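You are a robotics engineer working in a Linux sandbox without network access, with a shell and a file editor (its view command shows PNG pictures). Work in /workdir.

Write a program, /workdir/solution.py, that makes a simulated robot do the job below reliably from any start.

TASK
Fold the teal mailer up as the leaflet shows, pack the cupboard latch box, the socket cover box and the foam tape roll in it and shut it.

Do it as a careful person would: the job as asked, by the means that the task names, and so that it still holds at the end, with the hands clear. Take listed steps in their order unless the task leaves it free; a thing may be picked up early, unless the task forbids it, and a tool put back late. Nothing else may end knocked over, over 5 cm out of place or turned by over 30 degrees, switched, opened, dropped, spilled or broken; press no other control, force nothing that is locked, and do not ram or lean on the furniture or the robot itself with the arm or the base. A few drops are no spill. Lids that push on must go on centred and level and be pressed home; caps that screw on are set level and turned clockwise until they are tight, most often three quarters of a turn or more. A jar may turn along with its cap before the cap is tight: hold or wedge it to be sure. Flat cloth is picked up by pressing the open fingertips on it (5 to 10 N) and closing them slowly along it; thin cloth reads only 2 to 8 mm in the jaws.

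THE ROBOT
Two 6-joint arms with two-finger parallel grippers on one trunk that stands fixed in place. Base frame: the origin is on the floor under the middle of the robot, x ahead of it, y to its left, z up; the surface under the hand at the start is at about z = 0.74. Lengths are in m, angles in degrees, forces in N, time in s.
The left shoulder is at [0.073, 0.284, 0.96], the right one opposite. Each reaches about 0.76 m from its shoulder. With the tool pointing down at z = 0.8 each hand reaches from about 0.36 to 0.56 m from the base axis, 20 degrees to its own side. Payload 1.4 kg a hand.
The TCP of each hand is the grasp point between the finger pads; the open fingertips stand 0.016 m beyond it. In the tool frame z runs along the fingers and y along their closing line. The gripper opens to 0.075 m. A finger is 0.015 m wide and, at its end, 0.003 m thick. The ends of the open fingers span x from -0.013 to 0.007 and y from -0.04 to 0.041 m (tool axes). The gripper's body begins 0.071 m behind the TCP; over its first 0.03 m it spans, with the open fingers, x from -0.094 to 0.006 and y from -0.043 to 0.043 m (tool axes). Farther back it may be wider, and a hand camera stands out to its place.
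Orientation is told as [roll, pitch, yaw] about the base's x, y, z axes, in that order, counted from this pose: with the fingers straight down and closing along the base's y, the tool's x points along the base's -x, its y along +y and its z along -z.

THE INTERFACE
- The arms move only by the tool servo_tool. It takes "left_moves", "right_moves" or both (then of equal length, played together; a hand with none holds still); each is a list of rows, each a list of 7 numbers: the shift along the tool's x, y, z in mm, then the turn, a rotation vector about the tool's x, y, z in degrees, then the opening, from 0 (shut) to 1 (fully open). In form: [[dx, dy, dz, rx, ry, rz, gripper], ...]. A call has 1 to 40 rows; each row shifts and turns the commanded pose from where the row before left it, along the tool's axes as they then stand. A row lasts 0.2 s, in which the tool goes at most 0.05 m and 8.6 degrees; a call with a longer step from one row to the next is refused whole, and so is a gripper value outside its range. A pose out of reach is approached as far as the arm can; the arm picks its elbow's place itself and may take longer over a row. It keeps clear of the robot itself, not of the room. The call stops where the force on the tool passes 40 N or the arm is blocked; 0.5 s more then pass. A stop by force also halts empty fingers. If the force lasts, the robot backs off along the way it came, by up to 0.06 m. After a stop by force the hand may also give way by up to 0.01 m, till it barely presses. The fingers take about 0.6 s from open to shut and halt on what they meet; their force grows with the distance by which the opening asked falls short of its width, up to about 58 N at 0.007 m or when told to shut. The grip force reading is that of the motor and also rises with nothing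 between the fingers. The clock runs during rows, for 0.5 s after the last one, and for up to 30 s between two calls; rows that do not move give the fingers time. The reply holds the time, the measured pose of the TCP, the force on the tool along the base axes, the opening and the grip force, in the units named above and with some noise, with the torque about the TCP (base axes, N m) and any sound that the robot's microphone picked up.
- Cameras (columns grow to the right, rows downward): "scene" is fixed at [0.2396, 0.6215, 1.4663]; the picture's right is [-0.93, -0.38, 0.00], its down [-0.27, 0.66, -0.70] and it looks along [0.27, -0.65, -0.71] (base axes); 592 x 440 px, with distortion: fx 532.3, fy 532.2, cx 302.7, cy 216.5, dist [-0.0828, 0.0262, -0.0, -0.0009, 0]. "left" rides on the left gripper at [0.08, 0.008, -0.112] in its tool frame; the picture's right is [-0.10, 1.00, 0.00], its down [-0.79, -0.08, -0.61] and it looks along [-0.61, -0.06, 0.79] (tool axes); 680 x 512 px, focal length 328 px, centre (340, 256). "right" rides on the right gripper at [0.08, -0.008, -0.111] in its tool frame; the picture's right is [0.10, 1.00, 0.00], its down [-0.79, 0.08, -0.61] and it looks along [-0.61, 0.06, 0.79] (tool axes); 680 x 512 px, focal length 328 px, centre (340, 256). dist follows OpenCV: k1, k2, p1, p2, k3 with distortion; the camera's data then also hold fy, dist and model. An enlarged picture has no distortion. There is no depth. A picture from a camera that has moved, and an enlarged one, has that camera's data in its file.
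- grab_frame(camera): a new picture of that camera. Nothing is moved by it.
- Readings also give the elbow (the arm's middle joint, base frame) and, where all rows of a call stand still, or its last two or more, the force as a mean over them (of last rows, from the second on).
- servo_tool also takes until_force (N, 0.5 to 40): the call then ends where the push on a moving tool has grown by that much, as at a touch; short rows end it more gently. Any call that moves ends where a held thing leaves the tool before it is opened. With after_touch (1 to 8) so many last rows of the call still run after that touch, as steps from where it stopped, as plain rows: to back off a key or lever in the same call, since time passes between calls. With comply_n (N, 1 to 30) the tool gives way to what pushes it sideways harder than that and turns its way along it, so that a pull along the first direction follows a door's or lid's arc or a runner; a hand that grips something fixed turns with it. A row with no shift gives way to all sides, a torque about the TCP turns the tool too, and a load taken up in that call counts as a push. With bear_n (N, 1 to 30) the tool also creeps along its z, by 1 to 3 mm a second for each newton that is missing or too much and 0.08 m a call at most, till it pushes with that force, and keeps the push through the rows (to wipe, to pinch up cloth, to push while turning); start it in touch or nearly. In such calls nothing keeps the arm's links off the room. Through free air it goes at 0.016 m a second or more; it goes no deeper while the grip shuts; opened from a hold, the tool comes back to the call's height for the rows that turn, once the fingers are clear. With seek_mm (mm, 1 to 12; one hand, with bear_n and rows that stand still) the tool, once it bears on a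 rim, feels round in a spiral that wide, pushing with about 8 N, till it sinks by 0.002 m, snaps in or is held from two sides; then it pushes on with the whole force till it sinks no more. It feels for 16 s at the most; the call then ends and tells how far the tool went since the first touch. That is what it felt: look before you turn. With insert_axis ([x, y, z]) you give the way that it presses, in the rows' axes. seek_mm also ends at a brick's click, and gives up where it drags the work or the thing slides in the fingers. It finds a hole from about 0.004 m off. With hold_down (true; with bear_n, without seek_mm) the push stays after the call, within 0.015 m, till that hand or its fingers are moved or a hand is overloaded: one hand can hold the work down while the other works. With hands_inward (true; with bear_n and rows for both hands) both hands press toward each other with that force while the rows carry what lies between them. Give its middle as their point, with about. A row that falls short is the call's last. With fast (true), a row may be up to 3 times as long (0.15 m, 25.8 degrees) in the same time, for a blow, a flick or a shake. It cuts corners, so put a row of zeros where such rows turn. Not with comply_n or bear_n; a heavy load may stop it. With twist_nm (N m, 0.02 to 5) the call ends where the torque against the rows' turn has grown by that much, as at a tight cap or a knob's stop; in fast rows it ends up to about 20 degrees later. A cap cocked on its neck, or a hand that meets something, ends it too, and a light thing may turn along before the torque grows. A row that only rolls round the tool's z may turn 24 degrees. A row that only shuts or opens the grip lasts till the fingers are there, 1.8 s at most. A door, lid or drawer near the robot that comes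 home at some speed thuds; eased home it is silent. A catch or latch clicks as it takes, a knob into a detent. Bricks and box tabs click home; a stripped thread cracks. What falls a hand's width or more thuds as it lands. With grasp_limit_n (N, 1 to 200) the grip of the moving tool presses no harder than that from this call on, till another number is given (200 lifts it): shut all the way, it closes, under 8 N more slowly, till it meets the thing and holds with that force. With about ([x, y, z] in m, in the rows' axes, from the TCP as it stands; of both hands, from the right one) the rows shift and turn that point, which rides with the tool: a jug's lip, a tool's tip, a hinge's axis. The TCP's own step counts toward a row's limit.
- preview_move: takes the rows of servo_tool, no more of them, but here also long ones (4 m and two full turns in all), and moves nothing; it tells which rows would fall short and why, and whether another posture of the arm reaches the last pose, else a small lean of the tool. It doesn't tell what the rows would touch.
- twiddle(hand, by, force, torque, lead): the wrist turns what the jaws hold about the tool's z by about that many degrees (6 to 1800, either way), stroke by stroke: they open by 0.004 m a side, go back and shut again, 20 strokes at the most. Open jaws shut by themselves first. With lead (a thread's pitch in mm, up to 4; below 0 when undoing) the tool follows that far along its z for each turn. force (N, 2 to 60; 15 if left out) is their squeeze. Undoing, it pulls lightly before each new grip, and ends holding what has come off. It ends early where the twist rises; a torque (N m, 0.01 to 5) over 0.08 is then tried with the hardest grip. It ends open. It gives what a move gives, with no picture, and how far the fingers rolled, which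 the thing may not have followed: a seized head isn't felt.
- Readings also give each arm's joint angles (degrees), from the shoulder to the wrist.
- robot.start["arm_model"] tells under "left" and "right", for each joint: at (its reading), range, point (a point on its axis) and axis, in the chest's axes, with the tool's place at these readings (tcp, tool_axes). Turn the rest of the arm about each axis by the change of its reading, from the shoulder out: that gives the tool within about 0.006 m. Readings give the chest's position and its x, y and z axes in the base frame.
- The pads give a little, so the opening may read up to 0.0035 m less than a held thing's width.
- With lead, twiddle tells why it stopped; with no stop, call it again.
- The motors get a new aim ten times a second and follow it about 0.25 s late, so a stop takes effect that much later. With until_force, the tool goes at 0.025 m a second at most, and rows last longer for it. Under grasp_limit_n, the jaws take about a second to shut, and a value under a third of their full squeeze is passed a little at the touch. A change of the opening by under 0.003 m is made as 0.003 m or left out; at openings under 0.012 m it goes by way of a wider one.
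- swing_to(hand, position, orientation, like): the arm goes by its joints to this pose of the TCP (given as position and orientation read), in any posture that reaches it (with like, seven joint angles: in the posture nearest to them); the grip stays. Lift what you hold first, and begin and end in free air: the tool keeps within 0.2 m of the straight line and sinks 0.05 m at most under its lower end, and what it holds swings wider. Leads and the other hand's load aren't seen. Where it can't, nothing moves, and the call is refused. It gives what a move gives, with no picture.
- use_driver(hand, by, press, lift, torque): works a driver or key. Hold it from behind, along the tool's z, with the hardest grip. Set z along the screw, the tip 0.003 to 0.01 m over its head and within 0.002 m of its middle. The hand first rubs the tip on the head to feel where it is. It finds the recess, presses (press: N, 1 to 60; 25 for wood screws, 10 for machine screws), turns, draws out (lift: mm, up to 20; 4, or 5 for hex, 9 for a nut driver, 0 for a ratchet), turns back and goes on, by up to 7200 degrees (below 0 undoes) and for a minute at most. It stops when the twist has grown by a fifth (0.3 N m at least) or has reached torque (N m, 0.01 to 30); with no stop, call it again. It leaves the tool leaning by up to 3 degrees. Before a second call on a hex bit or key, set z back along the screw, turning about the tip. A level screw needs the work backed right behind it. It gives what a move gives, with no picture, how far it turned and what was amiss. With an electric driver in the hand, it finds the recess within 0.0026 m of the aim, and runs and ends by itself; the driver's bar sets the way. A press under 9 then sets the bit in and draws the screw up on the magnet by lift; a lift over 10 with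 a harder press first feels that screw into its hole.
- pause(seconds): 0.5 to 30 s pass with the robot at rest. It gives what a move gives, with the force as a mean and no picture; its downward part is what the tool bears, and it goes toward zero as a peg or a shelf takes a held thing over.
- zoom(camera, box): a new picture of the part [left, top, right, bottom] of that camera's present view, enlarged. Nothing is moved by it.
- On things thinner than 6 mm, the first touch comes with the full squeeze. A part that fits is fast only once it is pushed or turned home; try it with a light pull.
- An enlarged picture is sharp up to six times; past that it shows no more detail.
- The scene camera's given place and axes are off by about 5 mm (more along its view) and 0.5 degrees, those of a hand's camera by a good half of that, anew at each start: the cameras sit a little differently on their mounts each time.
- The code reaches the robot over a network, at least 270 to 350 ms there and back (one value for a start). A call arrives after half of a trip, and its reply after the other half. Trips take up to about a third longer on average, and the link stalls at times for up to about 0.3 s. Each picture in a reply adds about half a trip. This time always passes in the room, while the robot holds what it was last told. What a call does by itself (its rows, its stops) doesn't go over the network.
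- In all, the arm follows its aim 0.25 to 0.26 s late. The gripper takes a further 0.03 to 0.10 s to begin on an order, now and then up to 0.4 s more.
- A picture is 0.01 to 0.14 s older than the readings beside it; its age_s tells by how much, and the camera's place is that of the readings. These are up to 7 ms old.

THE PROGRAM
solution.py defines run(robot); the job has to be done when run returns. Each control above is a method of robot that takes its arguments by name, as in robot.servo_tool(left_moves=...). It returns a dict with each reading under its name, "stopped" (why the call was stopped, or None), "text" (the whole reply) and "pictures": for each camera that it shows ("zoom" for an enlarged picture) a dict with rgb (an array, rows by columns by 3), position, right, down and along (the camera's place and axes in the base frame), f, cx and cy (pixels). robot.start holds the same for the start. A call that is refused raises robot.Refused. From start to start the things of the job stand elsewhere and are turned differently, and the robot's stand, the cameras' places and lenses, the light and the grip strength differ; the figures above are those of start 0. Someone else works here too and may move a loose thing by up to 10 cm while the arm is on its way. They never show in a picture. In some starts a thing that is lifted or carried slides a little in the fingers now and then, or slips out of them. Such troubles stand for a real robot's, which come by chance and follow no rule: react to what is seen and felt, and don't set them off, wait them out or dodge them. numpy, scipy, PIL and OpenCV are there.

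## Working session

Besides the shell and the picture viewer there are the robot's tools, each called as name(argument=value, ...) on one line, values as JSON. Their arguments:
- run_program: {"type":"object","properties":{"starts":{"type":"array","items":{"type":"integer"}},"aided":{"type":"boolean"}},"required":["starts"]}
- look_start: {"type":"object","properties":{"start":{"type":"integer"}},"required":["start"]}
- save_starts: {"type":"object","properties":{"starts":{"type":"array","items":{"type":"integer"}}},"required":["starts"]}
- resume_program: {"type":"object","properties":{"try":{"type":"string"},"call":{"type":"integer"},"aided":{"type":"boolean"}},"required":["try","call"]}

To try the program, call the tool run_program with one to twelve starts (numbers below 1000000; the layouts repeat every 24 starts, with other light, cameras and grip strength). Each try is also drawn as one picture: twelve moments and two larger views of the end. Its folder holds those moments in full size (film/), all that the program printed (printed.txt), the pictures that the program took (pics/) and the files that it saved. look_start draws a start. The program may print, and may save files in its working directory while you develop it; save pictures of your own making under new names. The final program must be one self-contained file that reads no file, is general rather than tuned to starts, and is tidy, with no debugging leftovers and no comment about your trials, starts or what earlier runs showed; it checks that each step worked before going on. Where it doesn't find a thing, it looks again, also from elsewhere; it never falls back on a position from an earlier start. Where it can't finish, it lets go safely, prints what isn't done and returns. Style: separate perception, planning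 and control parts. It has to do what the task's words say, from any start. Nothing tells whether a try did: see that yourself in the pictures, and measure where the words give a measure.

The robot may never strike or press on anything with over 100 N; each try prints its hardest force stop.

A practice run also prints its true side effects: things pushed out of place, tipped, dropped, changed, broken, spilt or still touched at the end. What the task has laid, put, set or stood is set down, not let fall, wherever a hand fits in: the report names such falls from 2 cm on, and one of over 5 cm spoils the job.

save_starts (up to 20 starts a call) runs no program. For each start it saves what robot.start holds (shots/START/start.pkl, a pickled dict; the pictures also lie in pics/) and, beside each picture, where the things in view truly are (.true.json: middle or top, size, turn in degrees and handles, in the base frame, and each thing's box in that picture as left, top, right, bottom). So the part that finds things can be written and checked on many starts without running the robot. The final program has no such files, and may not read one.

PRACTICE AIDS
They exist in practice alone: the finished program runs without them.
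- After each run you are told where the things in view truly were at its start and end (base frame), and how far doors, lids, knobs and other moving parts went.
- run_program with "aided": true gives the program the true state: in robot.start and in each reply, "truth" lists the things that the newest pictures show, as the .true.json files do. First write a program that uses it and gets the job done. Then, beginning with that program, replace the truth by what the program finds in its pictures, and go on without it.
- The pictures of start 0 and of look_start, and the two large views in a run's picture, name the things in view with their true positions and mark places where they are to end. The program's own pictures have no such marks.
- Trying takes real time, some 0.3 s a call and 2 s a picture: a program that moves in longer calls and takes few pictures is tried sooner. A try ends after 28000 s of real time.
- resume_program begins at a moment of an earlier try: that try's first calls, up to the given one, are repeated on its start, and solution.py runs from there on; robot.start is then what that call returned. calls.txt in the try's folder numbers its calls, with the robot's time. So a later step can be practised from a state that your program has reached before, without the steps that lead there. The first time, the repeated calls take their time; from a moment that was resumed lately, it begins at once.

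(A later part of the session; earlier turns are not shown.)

resume_program(try="020_start10", call=35, aided=true)

```text
start 10: the program ran to its end; ended at 220 s after 52 calls; force stops 0; side effects: none; picture: runs/034_start10/film.png
truly, at the start (base frame, m): teal mailer middle [0.379, -0.05, 0.741], turned -86.0 degrees; cupboard latch box middle [0.507, 0.376, 0.749], turned -176.0 degrees; teal mailer inside top [0.382, -0.049, 0.743], turned -86.0 degrees; socket cover box middle [0.301, -0.363, 0.748], turned 26.0 degrees; foam tape roll middle [0.462, -0.394, 0.748], turned 134.0 degrees; teal mailer left front ear middle [0.281, 0.057, 0.741], turned to -0.0 degrees (shut 90.0, open 0.0); teal mailer right inner wall middle [0.394, -0.258, 0.741], turned to 0.0 degrees (shut 90.0, open 0.0); teal mailer right wall top middle [0.391, -0.219, 0.741], turned to 0.0 degrees (shut 90.0, open 0.0); teal mailer front wall middle [0.289, -0.056, 0.741], turned to -0.0 degrees (shut 90.0, open 0.0); teal mailer right outer wall middle [0.388, -0.179, 0.741], turned to -0.0 degrees (shut 90.0, open 0.0); teal mailer left outer wall middle [0.369, 0.08, 0.741], turned to -0.0 degrees (shut 90.0, open 0.0); teal mailer right front ear middle [0.298, -0.17, 0.741], turned to -0.0 degrees (shut 90.0, open 0.0); teal mailer left wall top middle [0.366, 0.12, 0.741], turned to 0.0 degrees (shut 90.0, open 0.0); teal mailer left inner wall middle [0.363, 0.159, 0.741], turned to 0.0 degrees (shut 90.0, open 0.0); teal mailer right back ear middle [0.476, -0.157, 0.741], turned to 0.0 degrees (shut 90.0, open 0.0); teal mailer left back ear middle [0.459, 0.071, 0.741], turned to 0.0 degrees (shut 90.0, open 0.0)
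truly, at the end (base frame, m): teal mailer middle [0.416, -0.019, 0.741], turned 3.0 degrees; cupboard latch box middle [0.507, 0.376, 0.749], turned -176.0 degrees; teal mailer inside top [0.416, -0.015, 0.743], turned 3.0 degrees; socket cover box middle [0.301, -0.363, 0.748], turned 26.0 degrees; foam tape roll middle [0.462, -0.395, 0.748], turned 133.0 degrees; teal mailer front wall middle [0.42, -0.079, 0.777], turned to 79.7 degrees (shut 90.0, open 0.0); teal mailer back wall middle [0.413, 0.044, 0.777], turned to 75.4 degrees (shut 90.0, open 0.0); teal mailer lid middle [0.412, 0.062, 0.864], turned to 4.5 degrees (shut 90.0, open 0.0); teal mailer left front ear middle [0.306, -0.085, 0.776], turned to -0.1 degrees (shut 90.0, open 0.0); teal mailer left back ear middle [0.299, 0.038, 0.775], turned to 0.0 degrees (shut 90.0, open 0.0); teal mailer left lid wing middle [0.303, 0.057, 0.863], turned to 0.0 degrees (shut 90.0, open 0.0); teal mailer right front ear middle [0.533, -0.073, 0.776], turned to -0.1 degrees (shut 90.0, open 0.0); teal mailer right back ear middle [0.527, 0.05, 0.775], turned to 0.0 degrees (shut 90.0, open 0.0); teal mailer right lid wing middle [0.521, 0.068, 0.863], turned to 0.0 degrees (shut 90.0, open 0.0); teal mailer tuck flap middle [0.411, 0.078, 0.948], turned to -1.3 degrees (shut 90.0, open 0.0); teal mailer left outer wall middle [0.287, -0.026, 0.742], turned to 0.0 degrees (shut 90.0, open 0.0)
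truly, parts that move: teal mailer left front ear turns from 90 (shut) to 0 (open) degrees: -0 at the start, -0.1 to -0 on the way, -0.1 at the end; teal mailer right inner wall turns from 90 (shut) to 0 (open) degrees: 0 at the start, 0 to 0 on the way, 0 at the end; teal mailer right wall top turns from 90 (shut) to 0 (open) degrees: 0 at the start, 0 to 0 on the way, 0 at the end; teal mailer front wall turns from 90 (shut) to 0 (open) degrees: -0 at the start, -0 to 134.3 on the way, 79.7 at the end; teal mailer right outer wall turns from 90 (shut) to 0 (open) degrees: -0 at the start, -0 to -0 on the way, 0 at the end; teal mailer left outer wall turns from 90 (shut) to 0 (open) degrees: -0 at the start, -0 to -0 on the way, 0 at the end; teal mailer right front ear turns from 90 (shut) to 0 (open) degrees: -0 at the start, -0.1 to -0 on the way, -0.1 at the end; teal mailer left wall top turns from 90 (shut) to 0 (open) degrees: 0 at the start, 0 to 0 on the way, -0 at the end
[-114.    30.    30.3]
  [released] [417. -17.] 93.3  front=6
  [hooked] [417. -17.] 93.3  front=22
  [front] [417. -17.] 93.3  front=77
CHECKPOINT front 54
  [held] [417. -17.] 93.3  front=77
[259.8   9.5 109.6]
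  [released] [417. -18.] 93.3  front=77 lid=6
  [] [417. -18.] 93.3  back=49 flap=4 front=77 lid=29
[30.1  7.3 66.1]
  [] [417. -18.] 93.3  back=111 flap=-2 front=77 lid=-3
  [back] [417. -18.] 93.3  back=58 flap=-1 front=77 lid=4
CHECKPOINT back 74
[-60.6  10.7  56.6] [75.3 10.6 51.4]  [] [417. -19.] 92.9  back=70 flap=-1 front=86 lid=4
[-48.   11.6  56.2] [59.3 10.2 55.7]  [] [417. -19.] 92.9  back=86 flap=-1 front=99 lid=4
[-25.1   9.9  51.1] [28.4 11.8 50.6]  [] [417. -19.] 92.9  back=117 flap=-1 front=123 lid=4
[-16.2  10.3  44.1] [15.8 12.  42.5]  [] [417. -19.] 92.9  back=133 flap=-1 front=134 lid=4
  [walls] [416. -19.] 92.9  back=75 flap=-1 front=80 lid=4
CHECKPOINT walls 87
```

```bash
cd /workdir; ls; ls src dev runs | head -120; wc -l src/*.py dev/*.py
```

```text
__pycache__
dev
pics
runs
shots
solution.py
src
start0
dev:
a.png
b.png
build.py
build.sh
cal.py
calfit.py
calib_fit.pkl
common.py
e1.py
e2.py
exp1.py
exp2.py
exp3.py
exp4.py
harness.py
lib0.py
lib1.py
m.py
mkcal.py
mock.py
model0.py
ortho.py
ortho_raw.png
p.sh
parts.py
pnp.py
selfcol.pkl
survey.py
survey0.png
survey1.png
survey2.png
survey2.py
survey3.png
t.py

runs:
002_start1
004_start0
005_start0
006_start0
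007_start10
008_start10
009_start10
009_start23
010_start10
010_start23
011_start10
011_start21
011_start23
012_start10
012_start21
012_start23
013_start10
013_start21
013_start23
014_start10
015_start10
016_start10
017_start10
018_start10
019_start10
020_start10
021_start10
022_start10
023_start10
024_start10
025_start10
026_start10
027_start10
028_start10
029_start10
030_start10
031_start10
032_start10
033_start10
034_start10

src:
ctl.py
geo.py
model.py
plan.py
   99 src/ctl.py
  126 src/geo.py
   55 src/model.py
  135 src/plan.py
   11 dev/build.py
    2 dev/cal.py
   40 dev/calfit.py
   58 dev/common.py
    3 dev/e1.py
   13 dev/e2.py
   38 dev/exp1.py
   36 dev/exp2.py
   25 dev/exp3.py
   14 dev/exp4.py
   80 dev/harness.py
  132 dev/lib0.py
   40 dev/lib1.py
   18 dev/m.py
   26 dev/mkcal.py
   75 dev/mock.py
   52 dev/model0.py
   28 dev/ortho.py
   19 dev/parts.py
   68 dev/pnp.py
   20 dev/survey.py
   20 dev/survey2.py
   17 dev/t.py
 1250 total
```

```bash
cd /workdir; cat src/geo.py src/model.py src/ctl.py
```

```text
import cv2
import numpy as np
from scipy.optimize import least_squares
from scipy.spatial.transform import Rotation

# ======================================================================= geometry
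# Lengths are in mm and angles in degrees; poses are 4x4 matrices.

HANDS = ("left", "right")
TABLE_Z = 740.0
FINGERS_DOWN = np.diag([-1.0, 1.0, -1.0])


def unit(v):
    v = np.asarray(v, float)
    return v / np.linalg.norm(v)


def wrap(angle):
    return (angle + 180.0) % 360.0 - 180.0


def turn(axis, angle):
    """Rotation matrix about an axis, given as a vector or as "x", "y" or "z"."""
    axis = np.eye(3)["xyz".index(axis)] if isinstance(axis, str) else unit(axis)
    return cv2.Rodrigues(axis * np.radians(angle))[0]


def pose(rotation=None, position=(0, 0, 0)):
    out = np.eye(4)
    if rotation is not None:
        out[:3, :3] = rotation
    out[:3, 3] = position
    return out


def about(point, axis, angle):
    """Rigid motion that turns about the line through a point."""
    rotation = turn(axis, angle)
    return pose(rotation, np.asarray(point, float) - rotation @ point)


def inverse(frame):
    return pose(frame[:3, :3].T, -frame[:3, :3].T @ frame[:3, 3])


def apply(frame, points):
    return np.asarray(points, float) @ frame[:3, :3].T + frame[:3, 3]


def shifted(frame, shift):
    return pose(frame[:3, :3], frame[:3, 3] + shift)


def rotation_vector(rotation):
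    return np.degrees(Rotation.from_matrix(rotation).as_rotvec())


def twist(six):
    """Pose from a shift and a rotation vector."""
    return pose(cv2.Rodrigues(np.radians(np.array(six[3:6], float)))[0], six[:3])


def on_table(x, y, yaw):
    return pose(turn("z", yaw), (x, y, TABLE_Z))


def heading(frame):
    return np.degrees(np.arctan2(frame[1, 0], frame[0, 0]))


def between(a, b, share):
    step = rotation_vector(a[:3, :3].T @ b[:3, :3]) * share
    return pose(a[:3, :3] @ twist([0, 0, 0, *step])[:3, :3], a[:3, 3] + share * (b[:3, 3] - a[:3, 3]))


def gap(a, b):
    """Distance and angle between two poses."""
    return np.linalg.norm(b[:3, 3] - a[:3, 3]), np.linalg.norm(rotation_vector(a[:3, :3].T @ b[:3, :3]))


def orthonormal(columns):
    u, _, v = np.linalg.svd(np.array(columns, float).T)
    return u @ v


class Kinematics:
    """One arm's six turning joints, from the model that the robot gives."""

    USED = [0, 1, 3, 4, 5, 6]

    def __init__(self, start, hand):
        model = start["arm_model"][hand]
        chest = pose(orthonormal(start["chest axes"]), 1000 * np.array(start["chest position"]))
        self.zero = np.array(model["at"])[self.USED]
        self.limits = np.array(model["range"])[self.USED]
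        self.points = apply(chest, 1000 * np.array(model["point"])[self.USED])
        self.axes = np.array([chest[:3, :3] @ unit(a) for a in np.array(model["axis"])[self.USED]])
        self.tool = chest @ pose(orthonormal(model["tool_axes"]), 1000 * np.array(model["tcp"]))

    def chain(self, angles):
        """The tool's pose, and a point and the axis of each joint."""
        frame, points, axes = np.eye(4), [], []
        for point, axis, angle in zip(self.points, self.axes, np.radians(angles - self.zero)):
            points.append(frame[:3, :3] @ point + frame[:3, 3])
            axes.append(frame[:3, :3] @ axis)
            rotation = cv2.Rodrigues(axis * angle)[0]
            frame = frame @ pose(rotation, point - rotation @ point)
        return frame @ self.tool, np.array(points), np.array(axes)

    def forward(self, angles):
        return self.chain(angles)[0]

    def solve(self, goal, guess):
        """Joint angles for a tool pose, and by how many mm they miss it."""
        angles, weight = np.array(guess, float), np.array([1, 1, 1, 200, 200, 200.0])
        for _ in range(40):
            tool, points, axes = self.chain(angles)
            error = np.r_[goal[:3, 3] - tool[:3, 3], cv2.Rodrigues(goal[:3, :3] @ tool[:3, :3].T)[0].ravel()] * weight
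            if np.linalg.norm(error) < 0.05:
                break
            jacobian = np.vstack([np.cross(axes, tool[:3, 3] - points).T, axes.T]) * weight[:, None]
            step = np.degrees(np.linalg.solve(jacobian.T @ jacobian + 10 * np.eye(6), jacobian.T @ error))
            angles = np.clip(angles + step * min(1, 25 / np.abs(step).max()), *self.limits.T)
        return angles, np.linalg.norm(error)


# ======================================================================= the mailer
# Its frame: origin on the table under the middle of the base, X toward the lid, Y to the left.

CARD = 3.0
HALF_X = 54.0       # hinges of the front and back walls
HALF_Y = 93.3       # hinges of the outer side walls
WALL = 73.0         # height of the walls
LID = 104.6
FLAP = 66.4
STRIP_END = 244.0   # free edge of an inner wall on the flat blank
SIDES = {"left": 1, "right": -1}


def mirrored(half):
    return half + [(x, -y) for x, y in half[::-1]]


def cut_panels():
    """name: (parent, a point on the hinge, direction away from it, outline) on the flat blank."""
    notch = [(-126.5 + 11 * np.sin(a), 11 * np.cos(a)) for a in np.radians([60, 30, 0])]
    panels = {
        "base": (None, (0, 0), (1, 0), mirrored([(-54, 90.3), (-53, 93.3), (53, 93.3), (54, 90.3)])),
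        "front": ("base", (-54, 0), (-1, 0), [(-115.5, 0)] + mirrored(notch + [(-126.5, 90.3), (-54, 90.3)])),
        "back": ("base", (54, 0), (1, 0), mirrored([(54, 90.3), (127, 90.3)])),
        "lid": ("back", (127, 0), (1, 0), mirrored([(127, 82.2), (231.6, 82.2)])),
        "flap": ("lid", (231.6, 0), (1, 0),
                 mirrored([(231.6, 77.5), (276, 77.5), (284.4, 75.8), (291.5, 71), (296.3, 64), (298, 55.5)])),
    }
    ear = [(57.3, 90), (57.3, 136.8), (61.3, 140.8), (109.3, 140.8), (123.3, 116.5), (124.7, 90)]
    wing = [(129.3, 82.2), (132.7, 97), (140.7, 113.8), (155, 129.5), (174, 145.8), (202.7, 145.8), (224.7, 82.2)]
    for side, sign in SIDES.items():
        for name, parent, hinge, outline in (
            ("front ear", "front", 90, [(-x, y) for x, y in ear]),
            ("back ear", "back", 90, ear),
            ("outer", "base", 93.3, [(-54, 93.3), (-55.5, 97), (-55.5, 166.3), (55.5, 166.3), (55.5, 97), (54, 93.3)]),
            ("top", f"{side} outer", 166.3, [(-51.3, 166.3), (-51.3, 173.2), (51.3, 173.2), (51.3, 166.3)]),
            ("inner", f"{side} top", 173.2, [(-51.3, 173.2), (-48.3, 243.8), (48.3, 243.8), (51.3, 173.2)]),
            ("wing", "lid", 82.2, wing),
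        ):
            panels[f"{side} {name}"] = (parent, (0, sign * hinge), (0, sign), [(x, sign * y) for x, y in outline])
    return panels


PANELS = cut_panels()


def panel_frames(folds):
    """For each panel, the motion that takes it from the flat blank to where the folds put it."""
    frames = {"base": np.eye(4)}
    for name, (parent, hinge, away, _) in PANELS.items():
        if parent:
            frames[name] = frames[parent] @ about((*hinge, CARD / 2), (away[1], -away[0], 0), folds.get(name, 0.0))
    return frames


# ======================================================================= control

STIFFNESS = np.array([80, 80, 80, 10, 10, 10.0])  # of the joints, N m per radian


class Arm:
    """What is known of one arm. 'Read' poses are the motors', the others are corrected."""

    def __init__(self, start, hand):
        self.hand = hand
        self.kinematics = Kinematics(start, hand)
        self.offsets = np.zeros(6)
        self.mount = np.eye(4)
        self.opening = OPEN
        self.update(start)
        self.resync()

    def update(self, reply):
        rotation = Rotation.from_euler("xyz", reply[f"{self.hand}_orientation"], degrees=True).as_matrix()
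        self.read = pose(rotation @ FINGERS_DOWN, 1000 * np.array(reply[f"{self.hand}_position"]))
        guess = np.array(reply[f"{self.hand}_joint angles"])[Kinematics.USED]
        self.angles = self.kinematics.solve(self.read, guess)[0]
        self.width = 1000 * reply[f"{self.hand}_width"]
        self.force = np.array(reply[f"{self.hand}_wrist_force"])

    @property
    def tool(self):
        return self.kinematics.forward(self.angles + self.offsets)

    def resync(self):
        """Take the place where the arm has got to as its command."""
        self.command, self.aim, self.posture, self.push = self.read, self.tool, self.angles, np.zeros(3)

    def row_to(self, goal, push):
        """The servo row that takes the tool to a corrected pose, with its tips pushing with a force."""
        angles, miss = self.kinematics.solve(goal, self.posture + self.offsets)
        if miss > 8: raise RuntimeError(f'IK short {self.hand} {miss:.0f} {angles.round()} at {goal[:3,3].round()}')
        self.posture, self.aim, self.push = angles - self.offsets, goal, push
        _, points, axes = self.kinematics.chain(angles)
        torques = np.cross(axes, apply(goal, (0, 0, TIP)) - points) @ push / 1000
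        self.sent = self.posture + np.degrees(torques / STIFFNESS)
        command = self.kinematics.forward(self.sent)
        step, self.command = inverse(self.command) @ command, command
        return [*map(float, step[:3, 3]), *map(float, rotation_vector(step[:3, :3])), float(self.opening / OPEN)]


class Rig:
    """Both arms, moved along paths of corrected poses."""

    def __init__(self, robot):
        self.robot = robot
        self.arms = {hand: Arm(robot.start, hand) for hand in HANDS}
        self.reply = robot.start

    def __getitem__(self, hand):
        return self.arms[hand]

    def take(self, reply):
        self.reply = reply
        for arm in self.arms.values():
            arm.update(reply)

    def move(self, paths, step=35.0, rest=0, **options):
        """Play waypoints together (hand: poses, or pairs of pose and push); step is the most mm per row."""
        paths = {hand: [point if isinstance(point, tuple) else (point, np.zeros(3))
                        for point in (path if isinstance(path, list) else [path])] for hand, path in paths.items()}
        rows = {hand: [] for hand in paths}
        for index in range(max(map(len, paths.values()))):
            legs = {hand: (self[hand].aim, self[hand].push, *path[min(index, len(path) - 1)]) for hand, path in paths.items()}
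            count = int(np.ceil(max(max(1, gap(a, b)[0] / step, gap(a, b)[1] / 7.5, np.linalg.norm(g - f) / 2)
                                    for a, f, b, g in legs.values())))
            for hand, (a, f, b, g) in legs.items():
                rows[hand] += [self[hand].row_to(between(a, b, share), f + share * (g - f))
                               for share in np.linspace(0, 1, count + 1)[1:]]
        for hand in rows:
            rows[hand] += [[0.0] * 6 + rows[hand][-1][6:]] * rest
        for first in range(0, len(next(iter(rows.values()))), 40):
            self.take(self.robot.servo_tool(**{f"{hand}_moves": part[first:first + 40] for hand, part in rows.items()}, **options))
            if self.reply["stopped"]:
                print('STOPPED', self.reply["stopped"])
                for hand in rows:
                    self[hand].resync()
                return False
        return True

    def grip(self, hand, opening, **options):
        self[hand].opening = opening
        self.take(self.robot.servo_tool(**{f"{hand}_moves": [[0.0] * 6 + [opening / OPEN]]}, **options))

    def travel(self, goals):
        """Swing by the joints to poses (hand: pose) in free air."""
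        ends = {hand: posture_for(self[hand], goal) for hand, goal in goals.items()}
        if any(angles is None for angles in ends.values()): raise RuntimeError(f'travel: out of reach {[(h,g[:3,3].round()) for h,g in goals.items() if ends[h] is None]}')
        starts = {hand: self[hand].posture + self[hand].offsets for hand in goals}
        count = int(max(np.abs(ends[hand] - starts[hand]).max() for hand in goals) / 6) + 1
        return self.move({hand: [self[hand].kinematics.forward(angles) for angles in
                                 np.linspace(starts[hand], ends[hand], count + 1)[1:]] for hand in goals}, step=45)
```

```bash
cd /workdir; cat src/plan.py dev/harness.py dev/common.py dev/e1.py
```

```text
# ======================================================================= planning

OPEN = 75.0         # full opening of a gripper
TIP = 16.0          # the fingertips stand this far beyond the TCP
FRICTION_CENTRE = np.array([57.0, 0.0])
FRICTION_RADIUS = 150.0
STAND_FRONT = 165.0  # the robot's own stand reaches nearly this far forward


def lean(yaw=0.0, roll=0.0, pitch=0.0):
    """Fingers down and turned by yaw; then roll > 0 points them toward +Y, pitch > 0 toward +X."""
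    return turn("y", -pitch) @ turn("x", roll) @ turn("z", yaw) @ FINGERS_DOWN


def fingertip(point, rotation, across=0.0):
    """Tool pose that puts the fingertips (or the one that far across the closing line) at a point."""
    return pose(rotation, np.asarray(point, float) - rotation @ [0, across, TIP])


def posture_for(arm, goal):
    """Joint angles that reach a pose well within the limits and clear of the stand, or None."""
    kinematics = arm.kinematics
    out = goal[:2, 3] - 150 * goal[:2, 2] - kinematics.points[0, :2]
    guess = np.array([-np.degrees(np.arctan2(out[1], out[0])), 30, 90, 55, 90, 0])
    seen = kinematics.forward(guess)[:3, :3].T @ goal[:3, 0]
    guess[5] = np.clip(-np.degrees(np.arctan2(seen[1], seen[0])), -110, 110)
    angles, miss = kinematics.solve(goal, guess)
    slack = np.minimum(angles - arm.offsets - kinematics.limits[:, 0], kinematics.limits[:, 1] - angles + arm.offsets)
    corners = apply(goal, [(95, 0, -111), (6, 45, -90), (6, -45, -90), (-94, 45, -90), (-94, -45, -90), (-44, 0, -190)])
    if miss > 0.5 or slack.min() < 3 or not 25 < angles[2] < 155 or corners[:, 0].min() < STAND_FRONT:
        return None
    return angles


def blank_distance_map():
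    mask = np.full((900, 900), 255, np.uint8)
    for panel in PANELS.values():
        cv2.fillPoly(mask, [np.int32(np.array(panel[3]) + 450)], 0)
    return cv2.distanceTransform(mask, cv2.DIST_L2, 3)


BLANK_DISTANCE = blank_distance_map()


def spin(vectors, degrees):
    """Plane vectors as complex numbers, turned."""
    return vectors * np.exp(1j * np.radians(degrees))


def blank_clearance(centres, yaws, obstacles):
    """Least distance of obstacle points from the flat blank, for many places of it (complex numbers)."""
    local = spin(obstacles - centres[..., None], -yaws[..., None])
    columns, rows = (np.clip(part + 450, 0, 899).astype(int) for part in (local.real, local.imag))
    return BLANK_DISTANCE[rows, columns].min(-1)


def push_menu():
    """Pushes on the blank's edges: point, inward normal, and the pole and angle of the turn that follows."""
    spots = [(-126.5 + 1j * y, 1) for y in (30, 60, 82)] + [(298 + 1j * y, -1) for y in (5, 42)]
    spots += [(x + 1j * y, -1j) for x, y in ((-90, 141), (85, 141), (2, 244), (188, 146), (260, 77.5))]
    spots += [(s * x + 1j * y, -s) for s in (1, -1) for x, y in ((51, 190), (49, 226))]
    spots += [(np.conj(point), np.conj(normal)) for point, normal in spots]
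    centre, menu = complex(*FRICTION_CENTRE), []
    for point, normal in spots:
        for slant in (-18, 0, 18):
            force = spin(normal, slant)
            rate = (np.conj(point - centre) * force).imag / FRICTION_RADIUS ** 2 + 1e-7
            pole = centre + 1j * force / rate
            for length in (20, 40, 65, 95, 130, 170, 220):
                if length < 100 or abs(rate) > 0.003:
                    menu.append((point, normal, pole, np.degrees(np.sign(rate) * length / abs(point - pole))))
    point, normal, pole, angle = np.array(menu).T
    return point, normal, pole, angle.real


PUSHES = push_menu()


def push_poses(hand, arm, place, index):
    """Tool poses for one push of the menu, from above the run-up to its end; None if out of reach."""
    point, normal, pole, angle = (column[index] for column in PUSHES)
    stages = [place @ about((pole.real, pole.imag, 0), "z", a) for a in np.linspace(0, angle, 7)]
    facing = np.degrees(np.angle(normal)) + 180
    for slant in (0, 45, -45, 90, -90):
        rotation = lean(facing + slant)
        poses = [stage @ fingertip((p.real, p.imag, z), rotation)
                 for stage, p, z in [(stages[0], point - 22 * normal, 40), (stages[0], point - 22 * normal, 0)]
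                 + [(stage, point - 4 * normal, 0) for stage in stages]]
        if all(posture_for(arm, poses[k]) is not None for k in (-1, 0, 5)):
            return poses
    return None


def plan_push(arms, place, cost_of, table_edge, obstacles):
    """First push (hand, tool poses, expected place) of a short series that lowers cost_of(centres, yaws) the most."""
    point, normal, pole, angle = PUSHES
    shoulders = {hand: complex(*arm.kinematics.points[0, :2]) for hand, arm in arms.items()}

    def expand(centres, yaws):
        centres, yaws = centres[:, None], yaws[:, None]
        poles, usable, price = centres + spin(pole, yaws), dict.fromkeys(shoulders, True), 0.0
        for share in (0.0, 0.5, 1.0):
            now, yaw = poles + spin(centres - poles, share * angle), yaws + share * angle
            finger = now + spin(point, yaw)
            way = 1j * np.sign(angle) * (finger - poles) / np.abs(finger - poles)
            for hand, shoulder in shoulders.items():
                out = finger - shoulder
                # a fingertip that slides straight away from its shoulder digs into the table
                usable[hand] &= (np.abs(np.abs(out) - 355) < 115) & ((way * np.conj(out)).real < 0.8 * np.abs(out))
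                usable[hand] &= (finger.real > max(215, table_edge + 25)) & (finger.imag * SIDES[hand] > -130)
            if share:
                price += np.maximum(0, 25 - blank_clearance(now, yaw, obstacles)) * 2
                price += np.maximum(0, max(table_edge + 55, 300) - (now + spin(complex(*FRICTION_CENTRE), yaw)).real) * 3
        price += 8 + np.where(usable["left"] | usable["right"], 0, 1e4)
        return now, yaw, price, usable

    centres, yaws, paid, usable = (part[0] if isinstance(part, np.ndarray) else part for part in
                                   expand(np.array([complex(*place[:2, 3])]), np.array([heading(place)])))
    first = np.arange(len(paid))
    best = paid + cost_of(centres, yaws)
    for _ in range(3):
        keep = np.argsort(paid + cost_of(centres, yaws))
        keep = keep[np.sort(np.unique(np.round(centres[keep] / 12) + 1e3 * np.round(yaws[keep] / 6), return_index=True)[1])][:90]
        centres, yaws, price, _ = expand(centres[keep], yaws[keep])
        paid, first = (paid[keep, None] + price).ravel(), np.repeat(first[keep], len(angle))
        centres, yaws = centres.ravel(), yaws.ravel()
        np.minimum.at(best, first, paid + cost_of(centres, yaws))
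    for index in np.argsort(best)[:40]:
        for hand in sorted(arms, key=lambda hand: abs(complex(*apply(place, (point[index].real, point[index].imag, 0))[:2]) - shoulders[hand])):
            poses = push_poses(hand, arms[hand], place, index) if usable[hand][0, index] else None
            if poses:
                return hand, poses, place @ about((pole[index].real, pole[index].imag, 0), "z", angle[index])
    return None


# ---- dev harness
import pickle, base64, json
np.set_printoptions(linewidth=200, suppress=True, precision=1)
MOCK = globals().get('MOCK', False); DEV = []; LOG = []
class Proxy:
    def __init__(self, robot, n=0, start=None): self._r = robot; self.n = n; self.start = start or robot.start; self.Refused = robot.Refused
    def __getattr__(self, k):
        f = getattr(self._r, k)
        def g(**a):
            r = f(**a); self.n += 1
            extra = [l for l in r.get('text', '').split('\n') if l and not l.startswith(('left', 'right', 'chest', 'time'))] if k == 'servo_tool' else []
            extra = [l for l in extra if not l.startswith('stops so far')]
            if extra: print('     ~', r.get('time'), ' | '.join(extra)[:300])
            return r
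        return g
NAMES = {'front wall':'front','back wall':'back','lid':'lid','tuck flap':'flap'}
def short(n):
    n = n.replace('teal mailer ', '')
    return NAMES.get(n, n.replace(' wall top', ' top').replace(' wall', '').replace(' lid wing', ' wing'))
def abbr(n): return n if ' ' not in n else ''.join(w[0] for w in n.split()).upper()
class Dev:
    def __init__(self, robot):
        DEV.append(self)
        if CKPT:
            cks = pickle.loads(base64.b64decode(CKPT)); ck = min(cks, key=lambda c: abs(c['time'] - robot.start['time']) + np.abs(np.array(c['lp']) - robot.start['left_position']).sum())
            self.__dict__.update(ck['dev']); self.robot = Proxy(robot, ck['n'])
            self.rig = Rig.__new__(Rig); self.rig.robot = self.robot; self.rig.arms = {}
            for h in HANDS:
                a = Arm.__new__(Arm); a.push = np.zeros(3); a.__dict__.update(ck['arms'][h]); k = Kinematics.__new__(Kinematics); k.__dict__.update(a.kinematics); a.kinematics = k; self.rig.arms[h] = a
            self.rig.take(robot.start)
        else:
            self.robot = Proxy(robot); self.rig = Rig(self.robot); self.folds = {}; self.things = {}
            self.st = min(CAL, key=lambda s: np.abs(np.array(CAL[s]['key']) - robot.start['left_position']).sum())
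            for h in HANDS: self.rig[h].offsets = np.array(CAL[self.st]['off'][h]); self.rig[h].resync()
            self.M = None; self.show(robot.start)
    def checkpoint(self, name):
        d = {k: v for k, v in self.__dict__.items() if k not in ('robot', 'rig')}
        arms = {h: dict(a.__dict__, kinematics=a.kinematics.__dict__) for h, a in self.rig.arms.items()}
        self.rig.take(self.robot.pause(seconds=0.5))
        pickle.dump(dict(dev=d, arms=arms, n=self.robot.n, time=self.rig.reply['time'], lp=self.rig.reply['left_position']), open(f'ck_{name}.pkl', 'wb')); print('CHECKPOINT', name, self.robot.n)
    def truth(self, label='', cam='scene', zoom=True, M=None, **folds):
        self.folds.update({k.replace('_', ' '): v for k, v in folds.items()})
        if MOCK:
            if M is not None: self.M = M
            return SNAP(self, label)
        if cam == 'scene' and zoom:
            c = self.scene; q = np.array([c['right'], c['down'], c['along']]) @ (apply(self.M, [20, 0, 50]) / 1000 - c['position'])
            u, v = q[:2] / q[2] * c['f'] + [c['cx'], c['cy']]; w = 0.27 / q[2] * c['f']
            r = self.robot.zoom(camera='scene', box=[int(max(0, u - w)), int(max(0, v - w * .75)), int(min(591, u + w)), int(min(439, v + w * .75))])
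        else: r = self.robot.grab_frame(camera=cam)
        return self.show(r, label)
    def show(self, r, label=''):
        if 'scene' in r.get('pictures', {}): self.scene = {k: v for k, v in r['pictures']['scene'].items() if k != 'rgb'}
        T = {t['name']: t for t in r.get('truth', [])}; self.things.update(T)
        now = {short(n): t['now'] for n, t in T.items() if 'now' in t}; self.folds.update(now)
        m = T.get('teal mailer')
        if m:
            yaw = m['yaw'] + 90; ax = [np.degrees(np.arctan2(t['axis'][1], t['axis'][0])) + d for n, d in (('left outer wall', 0), ('right outer wall', 180), ('front wall', -90), ('back wall', 90)) for t in [T.get('teal mailer ' + n)] if t]
            yaw += np.sum([wrap(a - yaw) for a in ax if abs(wrap(a - yaw)) < 2]) / (1 + len(ax))
            self.M = on_table(m['centre'][0] * 1000, m['centre'][1] * 1000, wrap(yaw))
        print(f'  [{label}]', *((self.M[:2, 3].round(), round(heading(self.M), 1), f"tilt {m['tilt']}" if m['tilt'] else '') if m else ()), ' '.join(f'{abbr(n)}={a:.0f}' for n, a in sorted(now.items()) if abs(a) > 0.7))
        return T
    def move(self, left=None, right=None, g=None, say=False, **k):
        P = {h: [(self.M @ p[0], self.M[:3, :3] @ p[1]) if isinstance(p, tuple) else self.M @ p for p in (path if isinstance(path, list) else [path])] for h, path in (('left', left), ('right', right)) if path is not None}
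        for h in P:
            if g is not None: self.rig[h].opening = g
        ok = self.rig.move(P, **k)
        for h in P:
            a = self.rig[h]; d, ang = gap(a.aim, a.tool)
            if (say or d > 32 or ang > 8) and not MOCK: self.say(h)
        return ok
    def say(self, h):
        a = self.rig[h]; I = inverse(self.M); p = apply(I @ a.aim, [0, 0, TIP]); q = apply(I @ a.tool, [0, 0, TIP])
        print(f"    t={self.rig.reply['time']} {h[0]} aim {p.round()} d {(q-p).round(1)} ang {gap(a.aim,a.tool)[1]:.1f} F {I[:3,:3]@a.force} w {a.width:.1f}")
def ori(yaw=0, rx=0, ry=0): return turn('y', ry) @ turn('x', rx) @ turn('z', yaw) @ FINGERS_DOWN
def tip(p, R, y=0.0, x=0.0): return pose(R, np.array(p, float) - R @ [x, y, TIP])

def need(ok, what):
    if not ok and not MOCK: raise SystemExit('FAILED: ' + what)
def arc(r, a0, a1, n=None):
    """points (u, z): u measured outward from the hinge"""
    n = n or max(2, int(abs(a1-a0)/8)+1)
    return [(r*np.cos(a), 1.5+r*np.sin(a)) for a in np.radians(np.linspace(a0, a1, n))]
HOME={'left':pose(ori(),[345,300,930]),'right':pose(ori(),[345,-300,930])}
def trav(d,**P): return d.rig.travel({h:d.M@p for h,p in P.items()})
def where(d,h,y=0): return apply(inverse(d.M)@d.rig[h].tool,[0,y,TIP])
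def hold(d,h,p,R,N=16,say=False):
    d.rig[h].opening=0; trav(d,**{h:tip([p[0],p[1],110],R)})
    d.move(**{h:[tip([*p,15],R)]},g=0)
    d.move(**{h:[tip([*p,2],R),(tip([*p,2],R),[0,0,-N])]},step=5,say=say)
def unhold(d,h,up=110):
    A=inverse(d.M)@d.rig[h].aim; d.move(**{h:[A,shifted(A,[0,0,20]),A@pose(None,[0,0,-up])]})
def polar(h,sg,r,a,Fr=0,Ft=0):
    """tip (x,z) and push for hinge at X=h, panel pointing to sg"""
    c,s=np.cos(np.radians(a)),np.sin(np.radians(a))
    return (h+sg*r*c,r*s),[-sg*(Fr*c+Ft*s),0,-Fr*s+Ft*c]
def force(d,h): return inverse(d.M)[:3,:3]@d.rig[h].force
def wait(d,s): d.rig.take(d.robot.pause(seconds=s))
def front_wall(d):
    rig=d.rig
    H=ori(-90,-15,28); hold(d,'left',(12,25),H,24); HP=lambda n,N=24:(tip([12,25,2],H),[-n,0,-N])
    g=40; rig['right'].opening=g; D=5; N=16
    R=ori(-90,0,-14); F=lambda x,z: tip([x,30,z],R,y=-g/2)
    trav(d,right=F(-138,60)); d.move(right=[F(-138,10)],g=g)
    d.move(right=[(F(-137,0),[0,0,-D])],step=6)
    d.move(right=[(F(-126,0),[0,0,-D]),(F(-124,0),[N/2,0,-D]),(F(-121,0),[N,0,-D]),(F(-121,0),[N,0,0])]+[(F(*p),f) for a in (10,18,26,36) for p,f in [polar(-54,-1,67,a,N,min(5,.27*a)+1.5)]],left=[HP(0),HP(0),HP(9)],step=6); print(where(d,'right',-g/2))
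    R2=ori(-90,0,-35); F2=lambda x,z: tip([x,30,z],R2,y=-g/2)
    d.move(right=[F(-113,36),F(-140,30),F2(-142,15),F2(-140,2)],left=HP(0,18),step=12); d.truth('released',front=9); need(d.folds['front']>3,'lift')
    d.move(right=[F2(-120,2)]+[(F2(*p),f) for b in (12,30,45,60) for p,f in [polar(-54,-1,60,b,0,min(3,.2*b))]]+[F2(*polar(-54,-1,60,40)[0]),F2(-135,40)],step=10); d.truth('hooked',front=30)
    R3=ori(-90,0,-48); F3=lambda x,z: tip([x,25,z],R3)
    d.move(right=[F3(-140,30),F3(-135,10)],g=0,step=12)
    d.move(right=[(F3(*p),f) for b in np.linspace(10,130,9) for p,f in [polar(-54,-1,58,b,0,min(3.5,.1*b))]],step=12); wait(d,7)
    d.move(right=[F3(*polar(-54,-1,60,b)[0]) for b in (110,90,65)]+[F3(-120,70),F3(-110,130)],step=18)
    unhold(d,'left'); rig.travel({'left':HOME['left']}); d.truth('front',front=77)

def back_wall(d):
    rig=d.rig
    hold(d,'right',(-18,15),ori(-90,-10,-20),20); d.truth('held')
    g=40; rig['left'].opening=g; N=7; D=5
    R=ori(-90,0,12); F=lambda x,z,R=R,g=g: tip([x,10,z],R,y=g/2)
    trav(d,left=F(310,60)); d.move(left=[F(310,10)],g=g)
    d.move(left=[(F(309,0),[0,0,-D])],step=6)
    d.move(left=[(F(298,0),[0,0,-D]),(F(297,0),[-N-2,0,-D]),(F(297,0),[-N,0,0])]+[(F(*p),f) for a in (5,10,15,20,29) for p,f in [polar(54,1,241-a*.3,a,N,1.5)]],step=9); print(where(d,'left',g/2))
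    R2=ori(-90,0,55); F2=lambda x,z: tip([x,10,z],R2)
    d.move(left=[F(270,105),F(320,90)],step=20); d.move(left=[F2(320,30),F2(312,7)],g=0,step=15); d.truth('released',lid=7)
    d.move(left=[F2(290,7)]+[(F2(*p),f) for a in (5,15,25,35,45,55,68) for p,f in [polar(54,1,226-a*.15,a,0,1)]],step=20); d.truth('',back=55,lid=23)
    d.move(left=[(F2(110,160),[-1.3,0,0]),(F2(88,105),[-2,0,0]),(F2(66,60),[-3.5,0,0])]+[(F2(*p),f) for a in (92,110) for p,f in [polar(54,1,58,a,0,3.5)]],step=14); print(where(d,'left')); wait(d,7); d.truth('',back=106,lid=9)
    R3=ori(-90,0,70); F3=lambda x,z: tip([x,10,z],R3)
    d.move(left=[F3(60,55),F3(105,45)],step=14); unhold(d,'right'); d.truth('back',back=60)
def squeeze(d):
    RR,RL=ori(-90,0,-70),ori(-90,0,70); Fr=lambda x,z: tip([x,10,z],RR); Fl=lambda x,z: tip([x,10,z],RL)
    d.move(right=[tip([-110,10,110],ori(-90,0,-45)),Fr(-100,65),Fr(*polar(-54,-1,58,74)[0])])
    for aa in ((60,70),(85,),(100,115),(130,)):
        d.move(right=[(Fr(*p),f) for a in aa for p,f in [polar(-54,-1,58,77+(a-60)*53/70,0,min(3.5,(a-60)*.07))]],left=[(Fl(*p),f) for a in aa for p,f in [polar(54,1,58,a,0,min(3.5,(a-60)*.07))]],step=10)
        print(where(d,'right'),where(d,'left'),end=''); M=d.M; d.truth('',front=aa[-1],back=aa[-1]); d.M=M
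    wait(d,7)
    d.move(right=[Fr(*polar(-54,-1,58,a)[0]) for a in (110,90,70)]+[Fr(-110,50)],left=[Fl(*polar(54,1,58,a)[0]) for a in (110,90,70)]+[Fl(120,50)],step=12); d.truth('walls',front=78,back=78)
def run(robot):
    d=Dev(robot); rig=d.rig
    front_wall(d); d.checkpoint('front'); back_wall(d); d.checkpoint('back'); squeeze(d); d.checkpoint('walls')
```

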